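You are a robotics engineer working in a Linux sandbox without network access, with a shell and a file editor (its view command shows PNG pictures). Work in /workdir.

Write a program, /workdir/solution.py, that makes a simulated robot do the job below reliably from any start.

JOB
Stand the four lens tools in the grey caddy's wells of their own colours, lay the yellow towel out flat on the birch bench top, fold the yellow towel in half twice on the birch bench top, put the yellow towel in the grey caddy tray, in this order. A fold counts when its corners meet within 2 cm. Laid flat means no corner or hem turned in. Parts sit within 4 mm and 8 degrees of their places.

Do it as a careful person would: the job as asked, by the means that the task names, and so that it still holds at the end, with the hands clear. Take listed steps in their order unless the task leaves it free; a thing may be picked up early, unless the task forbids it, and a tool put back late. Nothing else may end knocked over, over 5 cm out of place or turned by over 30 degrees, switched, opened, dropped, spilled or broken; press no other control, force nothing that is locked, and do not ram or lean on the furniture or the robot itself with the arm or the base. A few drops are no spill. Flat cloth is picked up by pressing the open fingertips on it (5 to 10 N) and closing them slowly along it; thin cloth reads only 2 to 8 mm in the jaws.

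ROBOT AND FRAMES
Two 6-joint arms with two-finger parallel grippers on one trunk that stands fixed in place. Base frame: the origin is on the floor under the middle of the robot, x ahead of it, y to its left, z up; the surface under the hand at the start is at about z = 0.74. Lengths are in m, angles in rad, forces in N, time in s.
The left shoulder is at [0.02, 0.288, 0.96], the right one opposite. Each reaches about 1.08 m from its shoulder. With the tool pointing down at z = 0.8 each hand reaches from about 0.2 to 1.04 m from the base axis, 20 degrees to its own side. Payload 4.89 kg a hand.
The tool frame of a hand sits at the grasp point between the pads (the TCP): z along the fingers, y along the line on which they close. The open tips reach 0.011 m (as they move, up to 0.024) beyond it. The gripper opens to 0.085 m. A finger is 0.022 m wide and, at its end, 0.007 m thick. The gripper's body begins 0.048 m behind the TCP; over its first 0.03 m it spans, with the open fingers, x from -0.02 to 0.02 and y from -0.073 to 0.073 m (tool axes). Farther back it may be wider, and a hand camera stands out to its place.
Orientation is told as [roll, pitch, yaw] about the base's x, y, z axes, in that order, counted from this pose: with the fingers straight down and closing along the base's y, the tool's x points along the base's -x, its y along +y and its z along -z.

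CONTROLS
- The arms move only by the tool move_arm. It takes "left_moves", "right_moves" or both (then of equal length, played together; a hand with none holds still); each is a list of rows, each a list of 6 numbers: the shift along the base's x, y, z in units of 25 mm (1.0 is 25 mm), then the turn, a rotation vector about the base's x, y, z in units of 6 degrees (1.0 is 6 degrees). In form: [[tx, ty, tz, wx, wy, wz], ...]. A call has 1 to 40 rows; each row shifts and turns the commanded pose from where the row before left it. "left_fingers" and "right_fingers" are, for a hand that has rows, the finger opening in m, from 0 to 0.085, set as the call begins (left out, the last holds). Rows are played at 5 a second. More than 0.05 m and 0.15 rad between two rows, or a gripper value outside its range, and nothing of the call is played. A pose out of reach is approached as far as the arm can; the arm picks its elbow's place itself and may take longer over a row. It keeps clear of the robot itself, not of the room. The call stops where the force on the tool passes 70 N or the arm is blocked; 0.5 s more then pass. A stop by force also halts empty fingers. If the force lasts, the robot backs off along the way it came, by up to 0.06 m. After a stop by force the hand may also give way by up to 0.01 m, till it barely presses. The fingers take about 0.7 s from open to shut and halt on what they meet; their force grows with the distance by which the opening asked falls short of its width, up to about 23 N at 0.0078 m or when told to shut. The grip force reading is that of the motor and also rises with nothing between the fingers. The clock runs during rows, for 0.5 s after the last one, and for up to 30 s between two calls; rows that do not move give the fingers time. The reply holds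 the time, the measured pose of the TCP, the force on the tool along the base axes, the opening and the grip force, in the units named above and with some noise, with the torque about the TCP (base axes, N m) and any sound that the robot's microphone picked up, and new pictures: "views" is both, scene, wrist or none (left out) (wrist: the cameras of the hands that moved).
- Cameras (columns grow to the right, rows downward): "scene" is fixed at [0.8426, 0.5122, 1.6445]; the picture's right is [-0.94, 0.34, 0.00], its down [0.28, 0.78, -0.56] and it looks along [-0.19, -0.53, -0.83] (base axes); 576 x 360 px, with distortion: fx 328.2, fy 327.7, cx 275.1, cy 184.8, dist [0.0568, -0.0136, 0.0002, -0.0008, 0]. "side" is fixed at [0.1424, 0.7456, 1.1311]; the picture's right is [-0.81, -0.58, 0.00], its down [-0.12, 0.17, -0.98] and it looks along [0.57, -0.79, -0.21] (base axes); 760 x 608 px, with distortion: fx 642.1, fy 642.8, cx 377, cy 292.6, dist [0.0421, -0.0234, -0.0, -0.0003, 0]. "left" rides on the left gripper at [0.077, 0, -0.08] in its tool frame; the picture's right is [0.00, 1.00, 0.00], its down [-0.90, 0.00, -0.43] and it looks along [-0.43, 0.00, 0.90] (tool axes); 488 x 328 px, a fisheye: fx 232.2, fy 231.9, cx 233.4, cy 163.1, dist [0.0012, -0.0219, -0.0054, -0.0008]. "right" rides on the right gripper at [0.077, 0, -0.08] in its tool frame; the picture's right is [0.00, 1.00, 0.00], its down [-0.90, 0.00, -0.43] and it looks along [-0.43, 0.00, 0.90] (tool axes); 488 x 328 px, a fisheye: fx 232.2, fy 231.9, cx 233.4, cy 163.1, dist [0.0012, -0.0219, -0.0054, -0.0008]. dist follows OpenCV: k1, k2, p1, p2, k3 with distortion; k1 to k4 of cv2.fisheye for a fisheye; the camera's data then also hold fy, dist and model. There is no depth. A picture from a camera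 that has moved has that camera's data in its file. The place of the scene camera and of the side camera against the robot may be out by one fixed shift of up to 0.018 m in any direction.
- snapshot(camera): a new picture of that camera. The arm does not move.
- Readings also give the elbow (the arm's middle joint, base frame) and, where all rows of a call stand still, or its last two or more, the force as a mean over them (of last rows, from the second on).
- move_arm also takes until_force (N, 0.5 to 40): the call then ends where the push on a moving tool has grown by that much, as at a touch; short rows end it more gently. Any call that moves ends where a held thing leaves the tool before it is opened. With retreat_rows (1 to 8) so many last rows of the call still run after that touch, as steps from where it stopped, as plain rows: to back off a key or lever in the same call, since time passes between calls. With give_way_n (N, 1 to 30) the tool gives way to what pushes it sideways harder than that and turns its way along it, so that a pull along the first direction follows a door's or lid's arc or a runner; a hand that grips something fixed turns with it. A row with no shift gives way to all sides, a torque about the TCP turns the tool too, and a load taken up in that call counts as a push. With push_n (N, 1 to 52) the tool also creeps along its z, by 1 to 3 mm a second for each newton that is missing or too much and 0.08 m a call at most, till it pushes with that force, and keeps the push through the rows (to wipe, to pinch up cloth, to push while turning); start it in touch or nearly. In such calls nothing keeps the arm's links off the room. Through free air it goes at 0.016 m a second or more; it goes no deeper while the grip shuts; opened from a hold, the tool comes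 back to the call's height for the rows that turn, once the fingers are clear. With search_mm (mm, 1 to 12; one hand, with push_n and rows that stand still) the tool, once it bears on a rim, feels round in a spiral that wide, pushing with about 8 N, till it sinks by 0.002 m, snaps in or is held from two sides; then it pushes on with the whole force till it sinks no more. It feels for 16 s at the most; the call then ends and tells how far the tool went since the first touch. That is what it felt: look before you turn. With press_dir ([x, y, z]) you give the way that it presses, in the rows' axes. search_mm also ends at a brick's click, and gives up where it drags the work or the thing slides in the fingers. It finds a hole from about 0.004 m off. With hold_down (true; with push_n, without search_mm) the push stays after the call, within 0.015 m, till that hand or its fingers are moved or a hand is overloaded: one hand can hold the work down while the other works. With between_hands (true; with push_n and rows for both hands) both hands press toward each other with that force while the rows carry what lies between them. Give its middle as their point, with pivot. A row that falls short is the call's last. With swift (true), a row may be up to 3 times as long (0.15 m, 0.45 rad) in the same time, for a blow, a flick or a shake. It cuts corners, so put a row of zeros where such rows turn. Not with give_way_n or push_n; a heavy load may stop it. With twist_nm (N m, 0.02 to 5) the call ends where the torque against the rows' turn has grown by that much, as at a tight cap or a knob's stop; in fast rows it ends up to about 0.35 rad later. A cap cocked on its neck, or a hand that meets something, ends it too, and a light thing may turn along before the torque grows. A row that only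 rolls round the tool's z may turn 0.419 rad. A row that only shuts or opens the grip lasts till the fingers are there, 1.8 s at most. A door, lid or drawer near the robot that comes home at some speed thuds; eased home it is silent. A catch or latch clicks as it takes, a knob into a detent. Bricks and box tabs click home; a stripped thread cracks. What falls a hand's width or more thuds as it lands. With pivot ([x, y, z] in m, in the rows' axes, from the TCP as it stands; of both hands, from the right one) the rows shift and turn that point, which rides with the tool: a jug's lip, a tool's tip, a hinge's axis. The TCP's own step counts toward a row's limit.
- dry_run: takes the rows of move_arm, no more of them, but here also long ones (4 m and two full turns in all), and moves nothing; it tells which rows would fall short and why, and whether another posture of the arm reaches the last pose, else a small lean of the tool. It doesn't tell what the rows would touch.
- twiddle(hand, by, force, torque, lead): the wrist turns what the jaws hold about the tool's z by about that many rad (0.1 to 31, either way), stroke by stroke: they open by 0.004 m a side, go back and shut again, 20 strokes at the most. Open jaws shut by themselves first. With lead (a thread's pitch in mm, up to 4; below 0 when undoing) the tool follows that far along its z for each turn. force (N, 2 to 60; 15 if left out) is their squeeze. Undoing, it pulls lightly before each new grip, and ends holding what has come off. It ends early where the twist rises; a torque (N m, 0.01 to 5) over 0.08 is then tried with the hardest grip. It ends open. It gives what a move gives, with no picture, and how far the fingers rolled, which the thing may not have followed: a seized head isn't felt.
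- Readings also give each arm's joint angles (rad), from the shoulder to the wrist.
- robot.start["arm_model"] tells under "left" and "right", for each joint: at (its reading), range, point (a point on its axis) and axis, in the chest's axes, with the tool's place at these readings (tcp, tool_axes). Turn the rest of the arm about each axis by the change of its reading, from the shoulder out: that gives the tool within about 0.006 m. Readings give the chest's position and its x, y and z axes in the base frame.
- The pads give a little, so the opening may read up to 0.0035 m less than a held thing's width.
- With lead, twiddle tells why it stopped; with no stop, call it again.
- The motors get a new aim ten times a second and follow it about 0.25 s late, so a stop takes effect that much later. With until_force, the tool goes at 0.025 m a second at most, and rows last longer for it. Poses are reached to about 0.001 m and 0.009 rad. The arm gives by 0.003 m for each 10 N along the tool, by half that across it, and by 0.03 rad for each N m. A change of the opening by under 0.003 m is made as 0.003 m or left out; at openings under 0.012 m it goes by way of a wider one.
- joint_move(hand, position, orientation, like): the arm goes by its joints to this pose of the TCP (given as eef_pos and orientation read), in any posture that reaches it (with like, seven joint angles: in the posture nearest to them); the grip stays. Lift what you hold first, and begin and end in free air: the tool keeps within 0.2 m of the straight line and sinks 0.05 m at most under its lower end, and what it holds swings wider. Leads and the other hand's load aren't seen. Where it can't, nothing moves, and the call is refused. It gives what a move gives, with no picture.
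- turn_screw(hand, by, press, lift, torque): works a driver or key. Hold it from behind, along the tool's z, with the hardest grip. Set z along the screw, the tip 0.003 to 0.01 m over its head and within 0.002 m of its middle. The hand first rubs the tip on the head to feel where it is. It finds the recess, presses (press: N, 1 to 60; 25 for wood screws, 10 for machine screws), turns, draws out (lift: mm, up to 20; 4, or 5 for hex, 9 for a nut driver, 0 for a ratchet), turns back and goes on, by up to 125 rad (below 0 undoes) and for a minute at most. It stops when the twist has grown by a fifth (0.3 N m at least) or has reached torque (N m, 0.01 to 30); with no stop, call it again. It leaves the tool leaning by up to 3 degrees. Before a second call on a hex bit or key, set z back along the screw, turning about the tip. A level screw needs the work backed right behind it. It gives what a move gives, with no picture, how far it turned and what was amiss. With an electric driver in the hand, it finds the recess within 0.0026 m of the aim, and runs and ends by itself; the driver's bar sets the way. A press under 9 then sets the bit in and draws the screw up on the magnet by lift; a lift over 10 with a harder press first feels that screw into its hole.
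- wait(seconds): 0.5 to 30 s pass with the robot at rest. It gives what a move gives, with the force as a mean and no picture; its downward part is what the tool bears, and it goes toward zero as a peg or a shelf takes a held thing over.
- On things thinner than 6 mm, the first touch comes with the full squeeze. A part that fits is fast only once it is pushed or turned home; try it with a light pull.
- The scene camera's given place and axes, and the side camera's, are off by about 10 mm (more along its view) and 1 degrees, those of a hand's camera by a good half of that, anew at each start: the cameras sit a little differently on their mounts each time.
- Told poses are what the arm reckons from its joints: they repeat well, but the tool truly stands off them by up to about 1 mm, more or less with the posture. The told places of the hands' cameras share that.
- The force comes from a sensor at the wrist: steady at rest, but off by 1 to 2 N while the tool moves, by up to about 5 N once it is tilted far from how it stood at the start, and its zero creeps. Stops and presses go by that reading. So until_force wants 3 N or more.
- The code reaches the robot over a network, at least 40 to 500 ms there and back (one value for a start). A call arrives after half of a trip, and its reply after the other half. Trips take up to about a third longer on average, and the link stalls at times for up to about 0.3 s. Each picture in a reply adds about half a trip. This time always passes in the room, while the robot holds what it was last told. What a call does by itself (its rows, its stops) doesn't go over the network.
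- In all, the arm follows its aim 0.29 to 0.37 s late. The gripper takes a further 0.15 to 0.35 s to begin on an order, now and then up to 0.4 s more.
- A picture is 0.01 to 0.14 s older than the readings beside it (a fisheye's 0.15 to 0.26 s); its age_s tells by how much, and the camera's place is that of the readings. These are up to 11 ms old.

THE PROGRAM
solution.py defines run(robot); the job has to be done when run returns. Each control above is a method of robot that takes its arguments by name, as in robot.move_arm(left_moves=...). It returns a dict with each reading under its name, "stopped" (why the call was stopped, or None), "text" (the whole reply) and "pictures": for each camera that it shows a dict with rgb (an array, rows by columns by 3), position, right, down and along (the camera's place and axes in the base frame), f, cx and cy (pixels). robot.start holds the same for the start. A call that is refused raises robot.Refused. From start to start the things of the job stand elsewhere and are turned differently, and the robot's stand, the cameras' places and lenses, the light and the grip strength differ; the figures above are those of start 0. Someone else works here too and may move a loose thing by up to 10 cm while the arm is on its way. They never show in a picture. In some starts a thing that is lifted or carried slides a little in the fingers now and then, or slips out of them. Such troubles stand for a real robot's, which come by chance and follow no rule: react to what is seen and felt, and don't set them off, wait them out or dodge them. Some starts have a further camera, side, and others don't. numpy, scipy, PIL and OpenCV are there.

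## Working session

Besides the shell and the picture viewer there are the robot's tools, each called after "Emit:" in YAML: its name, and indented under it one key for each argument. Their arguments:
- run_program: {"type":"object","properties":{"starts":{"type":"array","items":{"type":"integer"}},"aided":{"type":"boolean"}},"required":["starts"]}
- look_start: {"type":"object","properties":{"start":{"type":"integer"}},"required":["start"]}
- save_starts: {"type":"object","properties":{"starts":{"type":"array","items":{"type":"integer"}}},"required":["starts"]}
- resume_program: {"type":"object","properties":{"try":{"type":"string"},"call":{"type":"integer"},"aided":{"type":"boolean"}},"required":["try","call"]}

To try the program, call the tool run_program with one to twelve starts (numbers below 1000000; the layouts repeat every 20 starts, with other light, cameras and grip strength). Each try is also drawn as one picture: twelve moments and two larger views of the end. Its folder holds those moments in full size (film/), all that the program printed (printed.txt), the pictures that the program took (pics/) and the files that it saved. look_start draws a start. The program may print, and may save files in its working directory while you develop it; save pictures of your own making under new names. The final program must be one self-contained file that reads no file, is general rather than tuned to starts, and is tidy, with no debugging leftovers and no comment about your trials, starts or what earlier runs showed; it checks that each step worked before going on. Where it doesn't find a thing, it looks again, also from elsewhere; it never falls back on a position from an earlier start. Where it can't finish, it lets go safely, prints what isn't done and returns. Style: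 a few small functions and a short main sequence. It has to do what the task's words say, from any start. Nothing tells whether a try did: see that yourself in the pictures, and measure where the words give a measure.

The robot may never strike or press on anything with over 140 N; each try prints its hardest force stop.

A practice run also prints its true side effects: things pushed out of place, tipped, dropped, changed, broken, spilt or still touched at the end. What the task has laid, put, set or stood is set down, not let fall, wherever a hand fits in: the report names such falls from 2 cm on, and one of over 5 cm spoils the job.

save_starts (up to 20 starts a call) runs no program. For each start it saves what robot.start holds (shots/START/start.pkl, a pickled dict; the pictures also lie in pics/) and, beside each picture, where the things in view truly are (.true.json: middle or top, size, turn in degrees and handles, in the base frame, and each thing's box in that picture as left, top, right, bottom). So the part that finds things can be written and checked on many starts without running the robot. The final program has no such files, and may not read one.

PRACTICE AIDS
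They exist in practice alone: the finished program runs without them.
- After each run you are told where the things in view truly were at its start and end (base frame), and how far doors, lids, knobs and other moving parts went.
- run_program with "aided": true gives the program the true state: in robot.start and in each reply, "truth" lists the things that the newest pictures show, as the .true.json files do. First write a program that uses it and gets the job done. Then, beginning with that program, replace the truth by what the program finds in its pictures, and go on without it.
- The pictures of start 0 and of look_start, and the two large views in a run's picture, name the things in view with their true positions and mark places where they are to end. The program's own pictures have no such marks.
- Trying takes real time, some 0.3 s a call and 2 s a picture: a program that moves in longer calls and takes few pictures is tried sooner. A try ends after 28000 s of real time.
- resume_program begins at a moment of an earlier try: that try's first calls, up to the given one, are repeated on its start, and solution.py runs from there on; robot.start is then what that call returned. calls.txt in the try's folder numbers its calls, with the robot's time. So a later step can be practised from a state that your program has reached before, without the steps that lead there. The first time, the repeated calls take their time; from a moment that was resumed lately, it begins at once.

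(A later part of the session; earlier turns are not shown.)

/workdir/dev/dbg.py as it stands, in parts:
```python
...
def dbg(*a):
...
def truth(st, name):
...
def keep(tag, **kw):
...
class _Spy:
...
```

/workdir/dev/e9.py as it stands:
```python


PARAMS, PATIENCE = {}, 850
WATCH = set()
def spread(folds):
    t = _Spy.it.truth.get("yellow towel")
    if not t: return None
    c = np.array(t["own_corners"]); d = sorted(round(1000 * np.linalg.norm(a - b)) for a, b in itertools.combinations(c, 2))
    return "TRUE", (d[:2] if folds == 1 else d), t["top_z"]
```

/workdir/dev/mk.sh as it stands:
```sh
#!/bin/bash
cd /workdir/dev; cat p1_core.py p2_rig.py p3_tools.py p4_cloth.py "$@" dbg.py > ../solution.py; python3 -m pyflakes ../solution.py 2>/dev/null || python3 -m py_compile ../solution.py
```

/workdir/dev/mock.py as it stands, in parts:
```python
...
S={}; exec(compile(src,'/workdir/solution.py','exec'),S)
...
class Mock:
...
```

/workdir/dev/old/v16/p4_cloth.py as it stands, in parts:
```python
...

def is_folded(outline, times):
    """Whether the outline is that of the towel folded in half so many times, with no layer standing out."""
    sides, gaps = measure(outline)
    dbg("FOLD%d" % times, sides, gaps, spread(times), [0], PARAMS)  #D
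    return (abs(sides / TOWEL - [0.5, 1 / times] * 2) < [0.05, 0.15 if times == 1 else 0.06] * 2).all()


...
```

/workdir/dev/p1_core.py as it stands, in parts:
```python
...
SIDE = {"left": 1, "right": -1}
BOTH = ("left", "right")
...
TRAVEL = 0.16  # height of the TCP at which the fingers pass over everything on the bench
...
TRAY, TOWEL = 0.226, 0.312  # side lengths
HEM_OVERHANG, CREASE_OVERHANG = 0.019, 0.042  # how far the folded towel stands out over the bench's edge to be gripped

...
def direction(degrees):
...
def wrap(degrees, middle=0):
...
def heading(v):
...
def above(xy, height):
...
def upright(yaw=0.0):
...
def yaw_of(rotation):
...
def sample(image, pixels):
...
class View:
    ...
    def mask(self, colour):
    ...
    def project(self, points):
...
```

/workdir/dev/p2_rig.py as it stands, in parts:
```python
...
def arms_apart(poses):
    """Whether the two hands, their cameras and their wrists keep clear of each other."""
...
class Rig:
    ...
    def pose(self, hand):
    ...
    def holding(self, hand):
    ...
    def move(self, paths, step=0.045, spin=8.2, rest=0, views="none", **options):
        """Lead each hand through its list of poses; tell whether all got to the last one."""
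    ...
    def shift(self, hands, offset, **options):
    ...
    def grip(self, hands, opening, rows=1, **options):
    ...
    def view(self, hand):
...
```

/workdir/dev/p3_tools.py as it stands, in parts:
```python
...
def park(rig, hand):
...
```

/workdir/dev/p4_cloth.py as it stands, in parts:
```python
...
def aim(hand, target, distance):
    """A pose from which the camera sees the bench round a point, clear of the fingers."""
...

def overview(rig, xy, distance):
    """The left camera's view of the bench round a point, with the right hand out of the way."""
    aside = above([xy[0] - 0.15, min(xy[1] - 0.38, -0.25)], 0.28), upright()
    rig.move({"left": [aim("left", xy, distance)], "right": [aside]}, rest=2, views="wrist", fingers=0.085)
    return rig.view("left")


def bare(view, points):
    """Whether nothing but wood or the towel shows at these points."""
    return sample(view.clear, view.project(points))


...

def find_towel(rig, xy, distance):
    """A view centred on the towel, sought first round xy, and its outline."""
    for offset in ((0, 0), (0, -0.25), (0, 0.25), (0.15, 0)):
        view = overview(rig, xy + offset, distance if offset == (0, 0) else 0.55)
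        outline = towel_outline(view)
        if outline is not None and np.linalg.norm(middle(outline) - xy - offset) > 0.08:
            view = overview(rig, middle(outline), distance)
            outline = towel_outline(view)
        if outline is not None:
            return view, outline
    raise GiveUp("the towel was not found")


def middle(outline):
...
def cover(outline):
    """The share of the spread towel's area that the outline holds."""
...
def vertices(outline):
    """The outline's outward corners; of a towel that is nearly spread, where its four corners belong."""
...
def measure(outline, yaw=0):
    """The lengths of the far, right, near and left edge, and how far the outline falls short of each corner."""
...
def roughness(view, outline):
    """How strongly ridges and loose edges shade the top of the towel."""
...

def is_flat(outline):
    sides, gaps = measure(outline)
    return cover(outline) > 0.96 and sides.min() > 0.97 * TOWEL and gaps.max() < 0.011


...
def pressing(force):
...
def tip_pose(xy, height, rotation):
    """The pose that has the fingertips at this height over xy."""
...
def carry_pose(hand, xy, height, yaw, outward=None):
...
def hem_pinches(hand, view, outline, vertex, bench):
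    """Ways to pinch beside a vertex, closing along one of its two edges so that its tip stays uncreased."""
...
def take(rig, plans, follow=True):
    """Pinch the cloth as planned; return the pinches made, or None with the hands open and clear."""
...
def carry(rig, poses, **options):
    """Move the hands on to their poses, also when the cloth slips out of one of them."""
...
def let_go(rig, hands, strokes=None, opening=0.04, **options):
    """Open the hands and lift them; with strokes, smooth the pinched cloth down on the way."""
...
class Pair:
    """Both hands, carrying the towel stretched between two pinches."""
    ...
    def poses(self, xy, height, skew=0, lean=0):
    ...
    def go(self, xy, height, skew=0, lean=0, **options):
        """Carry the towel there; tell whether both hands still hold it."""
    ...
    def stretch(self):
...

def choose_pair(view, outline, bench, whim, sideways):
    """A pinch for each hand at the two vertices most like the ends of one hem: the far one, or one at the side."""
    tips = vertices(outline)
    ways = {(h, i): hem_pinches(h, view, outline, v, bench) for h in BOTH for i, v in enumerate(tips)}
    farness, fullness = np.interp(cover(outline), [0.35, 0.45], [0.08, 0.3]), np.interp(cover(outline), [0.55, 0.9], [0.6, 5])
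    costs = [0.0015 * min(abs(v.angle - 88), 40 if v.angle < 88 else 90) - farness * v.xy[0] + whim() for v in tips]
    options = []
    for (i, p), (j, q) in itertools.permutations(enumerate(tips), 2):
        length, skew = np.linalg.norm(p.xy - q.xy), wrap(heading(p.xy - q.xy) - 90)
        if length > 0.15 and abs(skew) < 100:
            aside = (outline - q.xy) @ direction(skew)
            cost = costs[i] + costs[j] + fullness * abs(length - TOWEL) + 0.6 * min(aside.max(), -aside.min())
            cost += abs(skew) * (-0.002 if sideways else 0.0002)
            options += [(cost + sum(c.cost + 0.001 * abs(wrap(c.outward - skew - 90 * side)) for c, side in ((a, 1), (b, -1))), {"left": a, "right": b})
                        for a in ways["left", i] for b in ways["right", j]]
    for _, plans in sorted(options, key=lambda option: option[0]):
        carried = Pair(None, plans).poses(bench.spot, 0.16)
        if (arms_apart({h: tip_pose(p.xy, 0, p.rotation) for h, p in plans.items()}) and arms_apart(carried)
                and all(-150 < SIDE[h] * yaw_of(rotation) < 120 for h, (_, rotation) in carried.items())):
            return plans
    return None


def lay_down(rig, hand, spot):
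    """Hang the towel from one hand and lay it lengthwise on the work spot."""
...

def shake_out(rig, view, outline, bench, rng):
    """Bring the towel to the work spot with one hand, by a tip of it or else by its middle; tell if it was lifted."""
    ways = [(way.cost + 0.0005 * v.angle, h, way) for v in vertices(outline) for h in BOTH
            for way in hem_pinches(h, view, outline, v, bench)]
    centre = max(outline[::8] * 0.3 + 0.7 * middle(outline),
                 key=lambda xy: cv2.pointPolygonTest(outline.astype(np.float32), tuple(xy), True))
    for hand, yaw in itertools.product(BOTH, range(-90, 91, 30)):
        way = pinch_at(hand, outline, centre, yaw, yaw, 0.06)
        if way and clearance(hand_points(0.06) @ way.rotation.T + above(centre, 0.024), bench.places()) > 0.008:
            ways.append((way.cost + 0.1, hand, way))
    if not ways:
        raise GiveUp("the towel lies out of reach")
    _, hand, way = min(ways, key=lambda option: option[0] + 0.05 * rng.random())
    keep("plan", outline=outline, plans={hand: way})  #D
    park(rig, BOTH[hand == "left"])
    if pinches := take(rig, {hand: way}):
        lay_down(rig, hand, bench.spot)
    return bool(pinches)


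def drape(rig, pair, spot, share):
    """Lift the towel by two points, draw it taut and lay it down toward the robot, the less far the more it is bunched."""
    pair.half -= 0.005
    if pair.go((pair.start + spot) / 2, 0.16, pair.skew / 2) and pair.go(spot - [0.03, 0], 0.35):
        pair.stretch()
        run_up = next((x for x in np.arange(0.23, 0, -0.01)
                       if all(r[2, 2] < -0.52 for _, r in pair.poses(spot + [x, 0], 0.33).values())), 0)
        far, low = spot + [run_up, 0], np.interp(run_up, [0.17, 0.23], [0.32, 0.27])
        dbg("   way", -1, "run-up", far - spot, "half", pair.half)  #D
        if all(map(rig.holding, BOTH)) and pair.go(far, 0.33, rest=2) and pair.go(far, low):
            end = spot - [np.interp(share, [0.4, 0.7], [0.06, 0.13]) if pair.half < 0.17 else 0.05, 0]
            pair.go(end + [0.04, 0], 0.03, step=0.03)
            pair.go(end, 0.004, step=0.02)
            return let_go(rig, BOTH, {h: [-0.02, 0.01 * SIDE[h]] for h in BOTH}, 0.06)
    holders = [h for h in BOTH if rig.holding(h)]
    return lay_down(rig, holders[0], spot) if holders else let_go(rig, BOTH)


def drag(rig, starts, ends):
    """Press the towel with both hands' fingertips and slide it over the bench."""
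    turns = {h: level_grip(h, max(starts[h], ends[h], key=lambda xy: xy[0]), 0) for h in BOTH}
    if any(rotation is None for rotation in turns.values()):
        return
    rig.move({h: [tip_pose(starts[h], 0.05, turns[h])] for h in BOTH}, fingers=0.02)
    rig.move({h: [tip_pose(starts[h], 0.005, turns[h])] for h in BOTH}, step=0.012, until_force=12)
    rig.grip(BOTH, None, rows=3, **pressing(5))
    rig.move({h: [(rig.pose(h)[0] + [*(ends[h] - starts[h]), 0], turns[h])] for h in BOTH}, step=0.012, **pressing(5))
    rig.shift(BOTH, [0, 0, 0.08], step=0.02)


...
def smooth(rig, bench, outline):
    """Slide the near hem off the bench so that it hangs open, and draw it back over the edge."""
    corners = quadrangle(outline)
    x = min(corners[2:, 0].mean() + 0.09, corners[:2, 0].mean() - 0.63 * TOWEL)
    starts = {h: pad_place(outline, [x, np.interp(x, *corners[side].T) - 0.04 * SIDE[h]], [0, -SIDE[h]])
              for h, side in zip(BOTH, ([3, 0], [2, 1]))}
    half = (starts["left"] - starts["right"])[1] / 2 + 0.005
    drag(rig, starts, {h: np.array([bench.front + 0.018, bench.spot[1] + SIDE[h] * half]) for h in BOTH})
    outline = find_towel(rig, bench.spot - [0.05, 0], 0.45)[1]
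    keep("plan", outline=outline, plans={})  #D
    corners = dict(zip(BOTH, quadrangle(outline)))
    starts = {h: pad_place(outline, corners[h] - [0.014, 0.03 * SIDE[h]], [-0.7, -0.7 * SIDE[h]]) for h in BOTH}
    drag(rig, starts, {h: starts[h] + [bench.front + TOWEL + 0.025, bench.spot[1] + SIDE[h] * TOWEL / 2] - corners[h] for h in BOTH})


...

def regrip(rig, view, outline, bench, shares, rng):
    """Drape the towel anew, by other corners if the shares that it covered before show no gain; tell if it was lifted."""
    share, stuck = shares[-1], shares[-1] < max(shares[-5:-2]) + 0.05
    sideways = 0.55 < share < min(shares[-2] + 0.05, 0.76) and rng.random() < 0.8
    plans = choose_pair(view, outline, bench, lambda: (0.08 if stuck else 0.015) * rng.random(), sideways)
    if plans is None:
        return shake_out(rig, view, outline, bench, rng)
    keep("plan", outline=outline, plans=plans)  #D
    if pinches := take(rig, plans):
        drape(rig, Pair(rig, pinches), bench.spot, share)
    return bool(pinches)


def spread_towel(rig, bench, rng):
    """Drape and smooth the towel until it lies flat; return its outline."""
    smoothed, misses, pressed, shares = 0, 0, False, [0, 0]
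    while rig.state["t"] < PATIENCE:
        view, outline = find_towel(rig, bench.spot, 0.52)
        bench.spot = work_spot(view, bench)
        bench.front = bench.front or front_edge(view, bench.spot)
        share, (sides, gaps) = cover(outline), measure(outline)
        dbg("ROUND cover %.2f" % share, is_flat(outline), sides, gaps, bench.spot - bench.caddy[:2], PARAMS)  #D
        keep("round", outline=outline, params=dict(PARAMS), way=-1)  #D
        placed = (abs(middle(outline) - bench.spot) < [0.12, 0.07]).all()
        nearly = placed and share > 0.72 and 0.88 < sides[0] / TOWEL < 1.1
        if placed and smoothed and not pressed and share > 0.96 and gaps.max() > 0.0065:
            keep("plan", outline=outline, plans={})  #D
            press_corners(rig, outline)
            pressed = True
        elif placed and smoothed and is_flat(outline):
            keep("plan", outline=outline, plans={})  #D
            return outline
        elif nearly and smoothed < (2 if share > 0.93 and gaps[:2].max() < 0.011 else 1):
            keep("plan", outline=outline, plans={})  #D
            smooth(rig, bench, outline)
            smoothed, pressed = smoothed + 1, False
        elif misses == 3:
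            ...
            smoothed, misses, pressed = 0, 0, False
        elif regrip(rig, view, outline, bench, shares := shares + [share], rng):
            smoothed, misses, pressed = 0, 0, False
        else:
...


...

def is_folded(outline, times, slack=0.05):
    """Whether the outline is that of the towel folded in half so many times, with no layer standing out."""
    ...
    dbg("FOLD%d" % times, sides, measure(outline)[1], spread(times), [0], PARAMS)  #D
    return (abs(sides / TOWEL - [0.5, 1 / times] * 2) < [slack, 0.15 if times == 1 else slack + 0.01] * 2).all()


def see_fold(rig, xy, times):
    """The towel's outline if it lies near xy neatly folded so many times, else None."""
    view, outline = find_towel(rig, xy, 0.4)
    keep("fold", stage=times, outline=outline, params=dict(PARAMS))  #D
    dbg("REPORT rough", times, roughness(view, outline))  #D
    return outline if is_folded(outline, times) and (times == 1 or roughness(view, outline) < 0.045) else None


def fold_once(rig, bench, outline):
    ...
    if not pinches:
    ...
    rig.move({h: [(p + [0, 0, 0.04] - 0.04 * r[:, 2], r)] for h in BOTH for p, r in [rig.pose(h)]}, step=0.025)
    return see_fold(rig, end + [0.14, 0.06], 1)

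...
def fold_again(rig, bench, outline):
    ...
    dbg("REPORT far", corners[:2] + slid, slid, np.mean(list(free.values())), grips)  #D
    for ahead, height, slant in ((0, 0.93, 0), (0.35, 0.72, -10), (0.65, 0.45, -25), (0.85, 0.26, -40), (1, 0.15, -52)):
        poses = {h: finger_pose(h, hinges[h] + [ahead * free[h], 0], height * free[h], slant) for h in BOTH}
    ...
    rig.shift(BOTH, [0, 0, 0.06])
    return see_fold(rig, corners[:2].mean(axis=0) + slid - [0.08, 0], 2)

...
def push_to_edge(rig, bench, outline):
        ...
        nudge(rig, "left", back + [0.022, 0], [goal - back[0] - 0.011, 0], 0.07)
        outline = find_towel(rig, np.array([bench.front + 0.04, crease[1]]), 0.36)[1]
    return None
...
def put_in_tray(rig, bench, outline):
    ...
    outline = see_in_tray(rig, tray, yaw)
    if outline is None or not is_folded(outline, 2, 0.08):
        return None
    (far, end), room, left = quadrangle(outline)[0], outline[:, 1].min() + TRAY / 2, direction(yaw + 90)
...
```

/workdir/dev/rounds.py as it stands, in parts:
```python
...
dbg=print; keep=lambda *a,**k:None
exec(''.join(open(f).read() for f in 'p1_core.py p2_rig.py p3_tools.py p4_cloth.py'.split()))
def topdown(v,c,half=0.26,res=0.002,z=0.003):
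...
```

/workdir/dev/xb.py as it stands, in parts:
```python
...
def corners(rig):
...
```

```bash
cd /workdir/dev; mkdir -p old/v17; cp p*_*.py e9.py old/v17/; python3 - <<'E'
s=open('p4_cloth.py').read()
def rep(a,b,n=1):
    global s
    assert s.count(a)==n,(a,s.count(a)); s=s.replace(a,b)
def block(a,b,new):
    global s
    i=s.index(a); j=s.index(b,i); s=s[:i]+new+s[j:]

block('def overview(','def bare(','''def clings(rig, hand):
    """Whether the towel hangs on one of the open fingers."""
    view, (position, rotation) = rig.view(hand), rig.pose(hand)
    pads = position + np.array([[0, 0.04, 0.005], [0, -0.04, 0.005]]) @ rotation.T
    return sample(cv2.blur(view.mask("yellow"), (25, 25)), view.project(pads)).max() > 0.1


def overview(rig, bench, xy, distance):
    """The left camera's view of the bench round a point, with the right hand out of the way and both hands empty."""
    aside = above([xy[0] - 0.15, min(xy[1] - 0.38, -0.25)], 0.28), upright()
    for _ in range(4):
        rig.move({"left": [aim("left", xy, distance)], "right": [aside]}, rest=2, views="wrist", fingers=0.085)
        caught = [hand for hand in BOTH if clings(rig, hand)]
        if not caught:
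            break
        pull_off(rig, caught[0], bench.spot)
    return rig.view("left")


''')
rep('def find_towel(rig, xy, distance):','def find_towel(rig, bench, xy, distance):')
rep('overview(rig, xy + offset,','overview(rig, bench, xy + offset,')
rep('overview(rig, middle(outline),','overview(rig, bench, middle(outline),')
rep('find_towel(rig, bench.spot - [0.05, 0], 0.45)','find_towel(rig, bench, bench.spot - [0.05, 0], 0.45)')
rep('find_towel(rig, bench.spot, 0.52)','find_towel(rig, bench, bench.spot, 0.52)')
rep('find_towel(rig, xy, 0.4)','find_towel(rig, bench, xy, 0.4)')
rep('find_towel(rig, np.array([bench.front + 0.04','find_towel(rig, bench, np.array([bench.front + 0.04')
rep('def see_fold(rig, xy, times):','def see_fold(rig, bench, xy, times):')
rep('see_fold(rig, end +','see_fold(rig, bench, end +')
rep('see_fold(rig, corners[:2]','see_fold(rig, bench, corners[:2]')
rep('''def is_flat(outline):
    sides, gaps = measure(outline)
    return cover(outline) > 0.96 and sides.min() > 0.97 * TOWEL and gaps.max() < 0.011
''','''def is_flat(view, outline):
    sides, gaps = measure(outline)
    return cover(outline) > 0.96 and sides.min() > 0.97 * TOWEL and gaps.max() < 0.011 and roughness(view, outline) < 0.04
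''')
rep('is_flat(outline), sides','is_flat(view, outline), sides')
rep('smoothed and is_flat(outline)','smoothed and is_flat(view, outline)')
rep('return outline if is_folded(outline, times) and (times == 1 or roughness(view, outline) < 0.045) else None','return outline if is_folded(outline, times) and roughness(view, outline) < 0.045 else None')

block('def choose_pair(','def shake_out(','''def staleness(left, right, outline, tried):
    """How often the towel was lifted at these two points to no avail, the points just let go of counting too."""
    share, near = cover(outline), np.interp(0.3, [0, 1], [outline[:, 0].min(), outline[:, 0].max()])
    repeats = sum(abs(before - share) < 0.07 and np.linalg.norm(points - [left, right], axis=1).max() < 0.06
                  for before, points in tried if before < 0.76)
    return repeats + 1.5 * (bool(tried) and max(left[0], right[0]) < near)


def hem_ends(outline, tips, tried):
    """Pairs of vertices to lift the towel by, the cheaper the more like the ends of its far hem, and their skew."""
    farness, fullness = np.interp(cover(outline), [0.35, 0.45], [0.08, 0.3]), np.interp(cover(outline), [0.55, 0.9], [0.6, 5])
    costs = [0.0015 * min(abs(v.angle - 88), 40 if v.angle < 88 else 90) - farness * v.xy[0] for v in tips]
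    for (i, p), (j, q) in itertools.permutations(enumerate(tips), 2):
        length, skew = np.linalg.norm(p.xy - q.xy), wrap(heading(p.xy - q.xy) - 90)
        if length > 0.15 and abs(skew) < 100:
            aside = (outline - q.xy) @ direction(skew)
            cost = costs[i] + costs[j] + fullness * abs(length - TOWEL) + 0.6 * min(aside.max(), -aside.min())
            yield cost + 0.0002 * abs(skew) + 0.1 * staleness(p.xy, q.xy, outline, tried), i, j, skew


def choose_pair(view, outline, bench, tried):
    """The best pinch for each hand with which both can lift and carry the towel, or None; it is noted as tried."""
    tips, options = vertices(outline), []
    ways = {(h, i): hem_pinches(h, view, outline, v, bench) for h in BOTH for i, v in enumerate(tips)}
    for cost, i, j, skew in hem_ends(outline, tips, tried):
        for left, right in itertools.product(ways["left", i], ways["right", j]):
            twist = abs(wrap(left.outward - skew - 90)) + abs(wrap(right.outward - skew + 90))
            options.append((cost + left.cost + right.cost + 0.001 * twist, {"left": left, "right": right}, i, j))
    for _, plans, i, j in sorted(options, key=lambda option: option[0]):
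        carried = Pair(None, plans).poses(bench.spot, 0.16)
        if (arms_apart({h: tip_pose(p.xy, 0, p.rotation) for h, p in plans.items()}) and arms_apart(carried)
                and all(-150 < SIDE[h] * yaw_of(rotation) < 120 for h, (_, rotation) in carried.items())):
            tried.append((cover(outline), np.array([tips[i].xy, tips[j].xy])))
            return plans
    return None


def trail(rig, hand, spot):
    """Hang the towel from one hand and lay it lengthwise on the work spot."""
    park(rig, BOTH[hand == "left"])
    here, rotation = rig.pose(hand)
    for xy, height in ((here, 0.38), (spot + [0.04, -0.1 * SIDE[hand]], 0.38), (spot + [-0.06, 0.15 * SIDE[hand]], 0.03)):
        carry(rig, {hand: carry_pose(hand, xy, height, yaw_of(rotation))})


def pull_off(rig, hand, spot):
    """Free a finger that the towel clings to: pin the towel down with the other hand and draw the first away."""
    other, pin = BOTH[hand == "left"], spot + [-0.015, 0.015 * SIDE[hand]]
    trail(rig, hand, spot)
    rig.move({other: [carry_pose(other, pin, height, 0) for height in (TRAVEL, 0.015)]}, fingers=0.02)
    rig.grip([other], None, rows=7, hold_down=True, **pressing(18))
    rig.shift([hand], [0, 0.05 * SIDE[hand], 0.18], step=0.01, until_force=25)
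    let_go(rig, [other])


''')
rep('''        lay_down(rig, hand, bench.spot)
''','''        trail(rig, hand, bench.spot)
        let_go(rig, [hand])
''')
block('def drape(','def drag(','''def drape(rig, pair, spot, bunched):
    """Lift the towel by two points, draw it taut and lay it down toward the robot; a bunched one well short of the edge."""
    pair.half -= 0.005
    if pair.go((pair.start + spot) / 2, 0.16, pair.skew / 2) and pair.go(spot - [0.03, 0], 0.35):
        pair.stretch()
        run_up = next((x for x in np.arange(0.23, 0, -0.01)
                       if all(r[2, 2] < -0.52 for _, r in pair.poses(spot + [x, 0], 0.33).values())), 0)
        far, low = spot + [run_up, 0], np.interp(run_up, [0.17, 0.23], [0.32, 0.27])
        dbg("   way", -1, "run-up", far - spot, "half", pair.half)  #D
        if all(map(rig.holding, BOTH)) and pair.go(far, 0.33, rest=2) and pair.go(far, low):
            widest, run, wipe = (0.15, 0.125, 0.01) if bunched else (0.17, 0.145, -0.02)
            end = spot - [run if pair.half < widest else 0.08, 0]
            pair.go(end + [0.04, 0], 0.03, step=0.03)
            pair.go(end, 0.004, step=0.02)
            return let_go(rig, BOTH, {h: [wipe, 0.01 * SIDE[h]] for h in BOTH}, 0.06)
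    holders = [h for h in BOTH if rig.holding(h)]
    if holders:
        trail(rig, holders[0], spot)
    return let_go(rig, holders or BOTH)


''')
block('def regrip(','def spread_towel(','''def regrip(rig, view, outline, bench, tried, rng):
    """Drape the towel anew, with one hand where there is no grip for two; tell if it was lifted."""
    plans = choose_pair(view, outline, bench, tried)
    if plans is None:
        return shake_out(rig, view, outline, bench, rng)
    keep("plan", outline=outline, plans=plans)  #D
    if pinches := take(rig, plans):
        drape(rig, Pair(rig, pinches), bench.spot, cover(outline) < 0.45)
    return bool(pinches)


''')
rep('smoothed, misses, pressed, shares = 0, 0, False, [0, 0]','smoothed, misses, pressed, tried = 0, 0, False, []')
rep('regrip(rig, view, outline, bench, shares := shares + [share], rng)','regrip(rig, view, outline, bench, tried, rng)')
rep('(1, 0.15, -52)):','(1.02, 0.15, -52)):')
rep('''    if outline is None or not is_folded(outline, 2, 0.08):
''','''    if outline is None or not is_folded(outline, 2) or measure(outline)[0][0] > TOWEL / 2 + 0.0075:
''')
rep('''def is_folded(outline, times, slack=0.05):''','def is_folded(outline, times):')
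rep('[slack, 0.15 if times == 1 else slack + 0.01] * 2','[0.05, 0.15 if times == 1 else 0.06] * 2')
open('p4_cloth.py','w').write(s)
E
sed -i 's/HEM_OVERHANG, CREASE_OVERHANG = 0.019, 0.042/HEM_OVERHANG, CREASE_OVERHANG = 0.018, 0.042/' p1_core.py
grep -n "find_towel\|overview\|is_flat\|lay_down" p3_tools.py p4_cloth.py; grep -n -A8 "^def park" p*.py; cat mock.py | head -60
```

```text
p4_cloth.py:22:def overview(rig, bench, xy, distance):
p4_cloth.py:72:def find_towel(rig, bench, xy, distance):
p4_cloth.py:75:        view = overview(rig, bench, xy + offset, distance if offset == (0, 0) else 0.55)
p4_cloth.py:78:            view = overview(rig, bench, middle(outline), distance)
p4_cloth.py:139:def is_flat(view, outline):
p4_cloth.py:422:    outline = find_towel(rig, bench, bench.spot - [0.05, 0], 0.45)[1]
p4_cloth.py:456:        view, outline = find_towel(rig, bench, bench.spot, 0.52)
p4_cloth.py:460:        dbg("ROUND cover %.2f" % share, is_flat(view, outline), sides, gaps, bench.spot - bench.caddy[:2], PARAMS)  #D
p4_cloth.py:468:        elif placed and smoothed and is_flat(view, outline):
p4_cloth.py:496:    view, outline = find_towel(rig, bench, xy, 0.4)
p4_cloth.py:594:        outline = find_towel(rig, bench, np.array([bench.front + 0.04, crease[1]]), 0.36)[1]
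p3_tools.py:119:def park(rig, hand):
p3_tools.py-120-    here, rotation = rig.pose(hand)
p3_tools.py-121-    path = [leaned(hand, above(here, TRAVEL), rotation)] if here[2] < TABLE + TRAVEL - 0.01 else []
p3_tools.py-122-    rig.move({hand: path + [(above([0.5, 0.48 * SIDE[hand]], 0.27), upright())]})
p3_tools.py-123-
p3_tools.py-124-
p3_tools.py-125-# ---------------------------------------------------------------- lens tools
p3_tools.py-126-
p3_tools.py-127-@functools.cache
"""Kinematic stand-in with painted pictures: only for catching exceptions and unreachable poses."""
import sys,pickle,os,time; import numpy as np, cv2
from scipy.spatial.transform import Rotation as Rot
os.makedirs('/tmp/mock',exist_ok=True); src=open('/workdir/solution.py').read(); os.chdir('/tmp/mock')
S={}; exec(compile(src,'/workdir/solution.py','exec'),S)
sys.path.insert(0,'/workdir/dev'); import ik
Q={h:None for h in ('left','right')}
bx,by=(float(a) for a in sys.argv[1:3]); front=bx-0.3325; wells=np.array([front+0.134,by-0.5,0])
st0=pickle.load(open('/workdir/shots/0/start.pkl','rb')); P0=st0['pictures']['left']
COL=dict(red=(170,35,40),orange=(210,100,20),green=(40,120,50),blue=(30,80,170))
class Refused(Exception): pass
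class Mock:
    Refused=Refused
    def __init__(s):
        s.p={h:np.array(st0[h+'_eef_pos']) for h in ('left','right')}; s.R={h:S['DOWN'].copy() for h in s.p}; s.w={h:0.085 for h in s.p}
        s.tools={c:np.array([front+0.05,wells[1]-0.1+0.1*i,0.74]) for i,c in enumerate(COL)}; s.held=None; s.t=0; s.n=0; s.cloth={h:False for h in s.p}
        c=np.array([front+0.19,wells[1]+0.34]); a=0.156
        T=S['turn']([0,0,1],-20)[:2,:2]; sq=[(a,a),(a,-a),(-a,-a),(-a,a)]
        s.shapes=[c+np.array(q) for q in ([(0.1,0),(0.03,0.03),(0,0.1),(-0.1,0.02),(-0.02,-0.1)],[(-0.14,0.21),(-0.14,-0.21),(0.08,0.02)])+([(a,a),(a,-a),(-a+0.03,-a),(-a+0.03,a)],)+(sq,)*int(sys.argv[3])+(np.array([(a,a/2),(a,-a/2),(-a,-a/2),(-a,a/2)])+[-0.062,0.0],np.array(sq)/2+[-0.1,-0.03],[(0.17,-0.26),(0.17,-0.42),(0.01,-0.42),(0.01,-0.26)])]
        s.start=s.state('both',[])
    def pic(s,h):
        R,p=s.R[h],s.p[h]; ax=np.array([[0,1,0],[-0.9026,0,-0.4305],[-0.4305,0,0.9026]])@R.T
        d=dict(P0,position=p+R@[0.077,0,-0.08],right=ax[0],down=ax[1],along=ax[2]); v=S['View'](d,np.zeros(6))
        im=np.full((328,488,3),90,np.uint8); px=np.mgrid[0:328,0:488][::-1].reshape(2,-1).T
        if not hasattr(s,'loc'): s.loc=v.rays(px)@ax.T
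        r=s.loc@ax; xy=v.place[:2]+r[:,:2]*((0.74-v.place[2])/np.minimum(r[:,2:],-1e-3)); f=im.reshape(-1,3)
        f[(xy[:,0]>front)&(xy[:,0]<front+0.665)&(xy[:,1]>by-0.7)&(xy[:,1]<by+0.7)]=(190,157,107)
        f[(abs(xy[:,0]-wells[0]-0.114)<0.14)&(abs(xy[:,1]-wells[1])<0.118)]=(60,60,62)
        f[np.linalg.norm(xy-[front+0.22,wells[1]+0.66],axis=1)<0.1]=(30,110,110)
        m=cv2.fillPoly(np.zeros((2000,2000),np.uint8),[np.round((s.shapes[0]+[0,1])*1000).astype(np.int32)],1)
        ij=np.clip(np.round((xy+[0,1])*1000),0,1999).astype(int); f[m[ij[:,1],ij[:,0]]>0]=(190,160,45)
        a=np.linspace(0,6.283,24); ring=np.c_[np.cos(a),np.sin(a),0*a]; discs=[]
        for c,t in S['TOOLS'].items():
            discs+=[(np.r_[S['well_place'](wells,c),0.74+z],t.well_radius/1000,COL[c]) for z in np.linspace(0.003,0.0265,12)]
            pr=np.array(t.profile)/1000
            discs+=[(s.tools[c]+[0,0,z],np.interp(z,*pr.T),COL[c] if z<=pr[t.coloured-1,0] else (220,220,220)) for z in np.linspace(0,pr[-1,0],40)]
        for c,r,col in sorted(discs,key=lambda d:d[0][2]):
            q=v.project(c+r*ring)
            if abs(q).max()<900: cv2.fillConvexPoly(im,np.round(q*16).astype(np.int32),col,cv2.LINE_AA,4)
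        return dict(d,rgb=im)
    def state(s,views,hands,stopped=None):
        d=dict(t=s.t,stopped=stopped,text='',pictures={h:s.pic(h) for h in (s.p if views=='both' else hands if views=='wrist' else [])})
        for h in s.p:
            d.update({h+'_eef_pos':s.p[h].round(4).tolist(),h+'_orientation':Rot.from_matrix(s.R[h]@S['DOWN']).as_euler('xyz').round(3).tolist(),h+'_ft_force':[0,0,0],h+'_moment':[0,0,0],h+'_gripper_width':s.w[h],h+'_gripper_force':0 if s.w[h]>0.01 and not (s.held and h=="right") else 30})
        return d
    def dry_run(s,**k):
        assert all(len(v)<=40 for v in k.values()); return dict(stopped=None,text='every row is in reach')
    def snapshot(s,camera): return dict(stopped=None,text='',pictures={camera:s.pic(camera)})
    def move_arm(s,views='none',**k):
        hands=[h for h in s.p if h+'_moves' in k]; stopped=None; drop=False
        assert len({len(k[h+'_moves']) for h in hands})==1
        for h in hands:
            rows=np.array(k[h+'_moves']); assert len(rows)<=40 and np.linalg.norm(rows[:,:3],axis=1).max()<=2 and np.linalg.norm(rows[:,3:],axis=1).max()*6<=8.59
            w=k.get(h+'_fingers')
            if w is not None:
                assert 0<=w<=0.085; s.w[h]=w
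                near=[c for c,q in s.tools.items() if np.linalg.norm(q[:2]-s.p[h][:2])<0.01 and s.p[h][2]<q[2]+0.08]
                if w==0 and near: s.held=near[0]; s.w[h]=S['TOOLS'][near[0]].grip_width
                elif w==0: s.cloth[h]='push_n' in k or s.p[h][0]<front+0.03; s.w[h]=0.002*s.cloth[h]
                else:
```

```bash
cd /workdir/dev; cat > e9.py <<'E'


PARAMS, PATIENCE = {}, 750
WATCH = {"draw_into_tray", "take_at_edge"}
def spread(folds):
    t = _Spy.it.truth.get("yellow towel")
    if not t: return None
    c = np.array(t["own_corners"]); d = sorted(round(1000 * np.linalg.norm(a - b)) for a, b in itertools.combinations(c, 2))
    return "TRUE", (d[:2] if folds == 1 else d), t["top_z"]
_stow = stow_towel
def stow_towel(rig, bench):
    global CREASE_OVERHANG
    CREASE_OVERHANG = (0.035, 0.035, 0.042)[int(bench.caddy[0] * 1e6) % 3]
    PARAMS["hang"] = CREASE_OVERHANG
    _stow(rig, bench)
E
./mk.sh e9.py; python3 mock.py 0.852 0.3 1 | tail -5; cat > /tmp/t.py <<'E'
import sys; sys.argv=['mock.py','0.852','0.3','1']
src=open('/workdir/dev/mock.py').read()
print(src[-700:])
E
python3 /tmp/t.py; tail -30 /tmp/mock/dbg.txt | cut -c1-150
```

```text
done
',s.n+1,i,h,s.p[h].round(3),s.R[h][:,2].round(2))
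                if i%4==3 or i==len(rows)-1:
                    Q[h],e=ik.ik(h,s.p[h],s.R[h],Q[h]); m=ik.margin(h,Q[h])
                    if m[0]<0.02 or e>0.002: print('JOINT',s.n+1,i,h,s.p[h].round(3),s.R[h][:,2].round(2),round(m[0],2),m[1],round(e,3))
            if 'push_n' in k: s.p[h][2]=0.7655
            if k.get('push_n')==3: s.shapes[0]=s.shapes[0]+[rows[:,0].sum()*0.025+0.012,0]
        if drop and len(s.shapes)>1: s.shapes.pop(0)
        if not S['arms_apart']({h:(s.p[h],s.R[h]) for h in s.p}): print('NEAR',s.n+1)
        s.t+=0.6+0.2*len(rows); s.n+=1
        return s.state(views,hands,stopped)
S['run'](Mock()); print('done')

REPORT slant 58
#167 t=318.2 r=15 6 R [0.4871, 0.106, 0.7245] [-59, -8, 104] F[0, 0, 0] w0.0850/0 {'views': 'wrist'} 
#168 t=319.8 r=15 5 R [0.5301, 0.106, 0.7246] [-59, -8, 104] F[0, 0, 0] w0.0850/0 {'views': 'wrist', 'until_force': 5} 
#169 t=321.0 r=15 3 R [0.5159, 0.1039, 0.7411] [-59, -8, 104] F[0, 0, 0] w0.0550/0 {'views': 'wrist', 'right_fingers': 0.055} 
#170 t=322.2 r=15 3 R [0.5055, 0.1027, 0.7547] [-59, -8, 104] F[0, 0, 0] w0.0280/0 {'views': 'wrist', 'right_fingers': 0.028} 
#171 t=323.8 r=15 5 R [0.4969, 0.1024, 0.7602] [-59, -8, 104] F[0, 0, 0] w0.0020/30 {'views': 'wrist', 'right_fingers': 0.0} 
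#172 t=325.6 r=15 6 R [0.4625, 0.1024, 0.8127] [-10, -16, 93] F[0, 0, 0] w0.0020/30 {'views': 'wrist'} 
#173 t=328.0 r=15 9 R [0.6225, 0.1024, 0.8173] [16, -15, 86] F[0, 0, 0] w0.0020/30 {'views': 'wrist'} 
#174 t=329.6 r=15 5 R [0.7162, 0.0803, 0.8173] [16, -15, 56] F[0, 0, 0] w0.0020/30 {'views': 'wrist'} 
#175 t=331.4 r=15 6 R [0.7901, 0.0005, 0.8216] [21, -15, 9] F[0, 0, 0] w0.0020/30 {'views': 'wrist'} 
#176 t=333.2 r=15 6 R [0.7878, -0.1099, 0.821] [26, -14, -7] F[0, 0, 0] w0.0020/30 {'views': 'wrist'} 
#177 t=334.8 r=15 5 R [0.7877, -0.1899, 0.8109] [26, -14, -7] F[0, 0, 0] w0.0020/30 {'views': 'wrist'} 
#178 t=336.2 r=15 4 R [0.7877, -0.2537, 0.7819] [31, -14, -8] F[0, 0, 0] w0.0020/30 {'views': 'wrist'} 
#179 t=337.0 r=15 1 R [0.7877, -0.2537, 0.7819] [31, -14, -8] F[0, 0, 0] w0.0350/0 {'right_fingers': 0.035, 'views': 'wrist'} 
#180 t=338.8 r=15 6 R [0.7657, -0.2921, 0.8485] [31, -14, -8] F[0, 0, 0] w0.0350/0 {'views': 'wrist'} 
#181 t=340.8 r=15 7 R [0.8382, -0.2001, 0.9784] [0, 9, 0] F[0, 0, 0] w0.0850/0 {'views': 'wrist', 'right_fingers': 0.085} 
REPORT tray [-0.0739, -0.0789] [0.0838, 0.0791] None
FOLD2 [0.1562, 0.1571, 0.1574, 0.1569] [0.0008, 0.0007, 0.0009, 0.0005] None [0] {'hang': 0.035}
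#182 t=342.4 r=16 5 R [0.848, -0.107, 0.814] [0, 0, 0] F[0, 0, 0] w0.0000/30 {'right_fingers': 0.0} 
#183 t=344.4 r=16 7 R [0.848, -0.1069, 0.752] [0, 0, 0] F[0, 0, 0] w0.0000/30 {'until_force': 4} 
#184 t=345.6 r=16 3 R [0.848, -0.1289, 0.7655] [0, 0, 0] F[0, 0, 0] w0.0000/30 {'push_n': 3, 'press_dir': [0, 0, -1]} 
#185 t=346.8 r=16 3 R [0.848, -0.1189, 0.8255] [0, 0, 0] F[0, 0, 0] w0.0000/30 {} 
#186 t=348.6 r=16 6 R [0.8383, -0.2001, 0.9784] [0, 9, 0] F[0, 0, 0] w0.0850/0 {'views': 'wrist', 'right_fingers': 0.085} 
REPORT tray [-0.0632, -0.0789] [0.0948, 0.0791] None
#187 t=350.2 r=16 5 R [0.7123, -0.2001, 0.98] [0, 0, 0] F[0, 0, 0] w0.0850/0 {'views': 'wrist'} 
#188 t=352.2 r=16 7 R [0.5532, -0.1976, 0.91] [0, -38, 0] F[0, 0, 0] w0.0850/0 {'views': 'wrist'} 
inspect [0.0008, 0.0024, -0.0015] [0.0001, 0.0, 0.0006]
   feet [0.006, 0.007, 0.007, 0.006]
#189 t=353.0 r=16 1 L [0.5, 0.48, 1.01] [0, 0, 0] F[0, 0, 0] w0.0850/0 {} 
#190 t=355.0 r=16 7 R [0.5, -0.48, 1.01] [0, 0, 0] F[0, 0, 0] w0.0850/0 {} 
```

```bash
cd /workdir/dev; cat > /tmp/t.py <<'E'
import sys; sys.argv=['mock.py','0.852','0.3','1']
src=open('/workdir/dev/mock.py').read().replace("S['run'](Mock()); print('done')","""
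m=S['_Spy'](Mock()); rig=S['Rig'](m)
for h in ('right','left'):
    rig.move({'left':[S['aim']('left',np.array([0.7,0.17]),0.52)],'right':[(np.array([0.55,-0.25,1.02]),S['upright']())]},fingers=0.085)
    S['pull_off'](rig,h,np.array([0.7,0.17]))
""")
exec(src)
E
python3 /tmp/t.py; cut -c1-170 /tmp/mock/dbg.txt
```

```text
NEAR 6
NEAR 7
NEAR 16
NEAR 17
#1 t=1.8 r=0 6 L [0.7326, 0.17, 1.168] [0, 9, 0] F[0, 0, 0] w0.0850/0 R [0.55, -0.25, 1.02] [0, 0, 0] F[0, 0, 0] w0.0850/0 {'left_fingers': 0.085, 'right_fingers': 0.085}
#2 t=4.4 r=0 10 L [0.5, 0.48, 1.01] [0, 0, 0] F[0, 0, 0] w0.0850/0 {} 
#3 t=5.6 r=0 3 R [0.55, -0.25, 1.144] [0, 0, 0] F[0, 0, 0] w0.0850/0 {} 
#4 t=8.8 r=0 13 R [0.7301, 0.26, 1.149] [27, -24, -6] F[0, 0, 0] w0.0850/0 {} 
#5 t=11.4 r=0 10 R [0.64, 0.02, 0.794] [0, 0, 0] F[0, 0, 0] w0.0850/0 {} 
#6 t=14.6 r=0 13 L [0.685, 0.155, 0.779] [0, 0, 0] F[0, 0, 0] w0.0200/0 {'left_fingers': 0.02} 
#7 t=16.6 r=0 7 L [0.685, 0.155, 0.7655] [0, 0, 0] F[0, 0, 0] w0.0200/0 {'hold_down': True, 'push_n': 18, 'press_dir': [0, 0, -1]} 
#8 t=21.0 r=0 19 R [0.64, -0.03, 0.974] [0, 0, 0] F[0, 0, 0] w0.0850/0 {'until_force': 25} 
#9 t=21.8 r=0 1 L [0.685, 0.155, 0.7655] [0, 0, 0] F[0, 0, 0] w0.0400/0 {'left_fingers': 0.04} 
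#10 t=23.0 r=0 3 L [0.685, 0.155, 0.9] [0, 0, 0] F[0, 0, 0] w0.0400/0 {} 
#11 t=25.0 r=0 7 L [0.7327, 0.17, 1.168] [0, 9, 0] F[0, 0, 0] w0.0850/0 R [0.55, -0.25, 1.02] [0, 0, 0] F[0, 0, 0] w0.0850/0 {'left_fingers': 0.085, 'right_fingers': 0.08
#12 t=26.8 r=0 6 R [0.5, -0.48, 1.01] [0, 0, 0] F[0, 0, 0] w0.0850/0 {} 
#13 t=27.8 r=0 2 L [0.7327, 0.17, 1.144] [0, 0, 0] F[0, 0, 0] w0.0850/0 {} 
#14 t=29.0 r=1 3 L [0.74, 0.07, 1.144] [0, 0, 0] F[0, 0, 0] w0.0850/0 {} 
#15 t=31.6 r=1 10 L [0.64, 0.32, 0.794] [0, 0, 0] F[0, 0, 0] w0.0850/0 {} 
#16 t=36.2 r=1 20 R [0.685, 0.185, 0.779] [0, 0, 0] F[0, 0, 0] w0.0200/0 {'right_fingers': 0.02} 
#17 t=38.2 r=1 7 R [0.685, 0.185, 0.7655] [0, 0, 0] F[0, 0, 0] w0.0200/0 {'hold_down': True, 'push_n': 18, 'press_dir': [0, 0, -1]} 
#18 t=42.6 r=1 19 L [0.64, 0.37, 0.974] [0, 0, 0] F[0, 0, 0] w0.0850/0 {'until_force': 25} 
#19 t=43.4 r=1 1 R [0.685, 0.185, 0.7655] [0, 0, 0] F[0, 0, 0] w0.0400/0 {'right_fingers': 0.04} 
#20 t=44.6 r=1 3 R [0.685, 0.185, 0.9] [0, 0, 0] F[0, 0, 0] w0.0400/0 {} 
```

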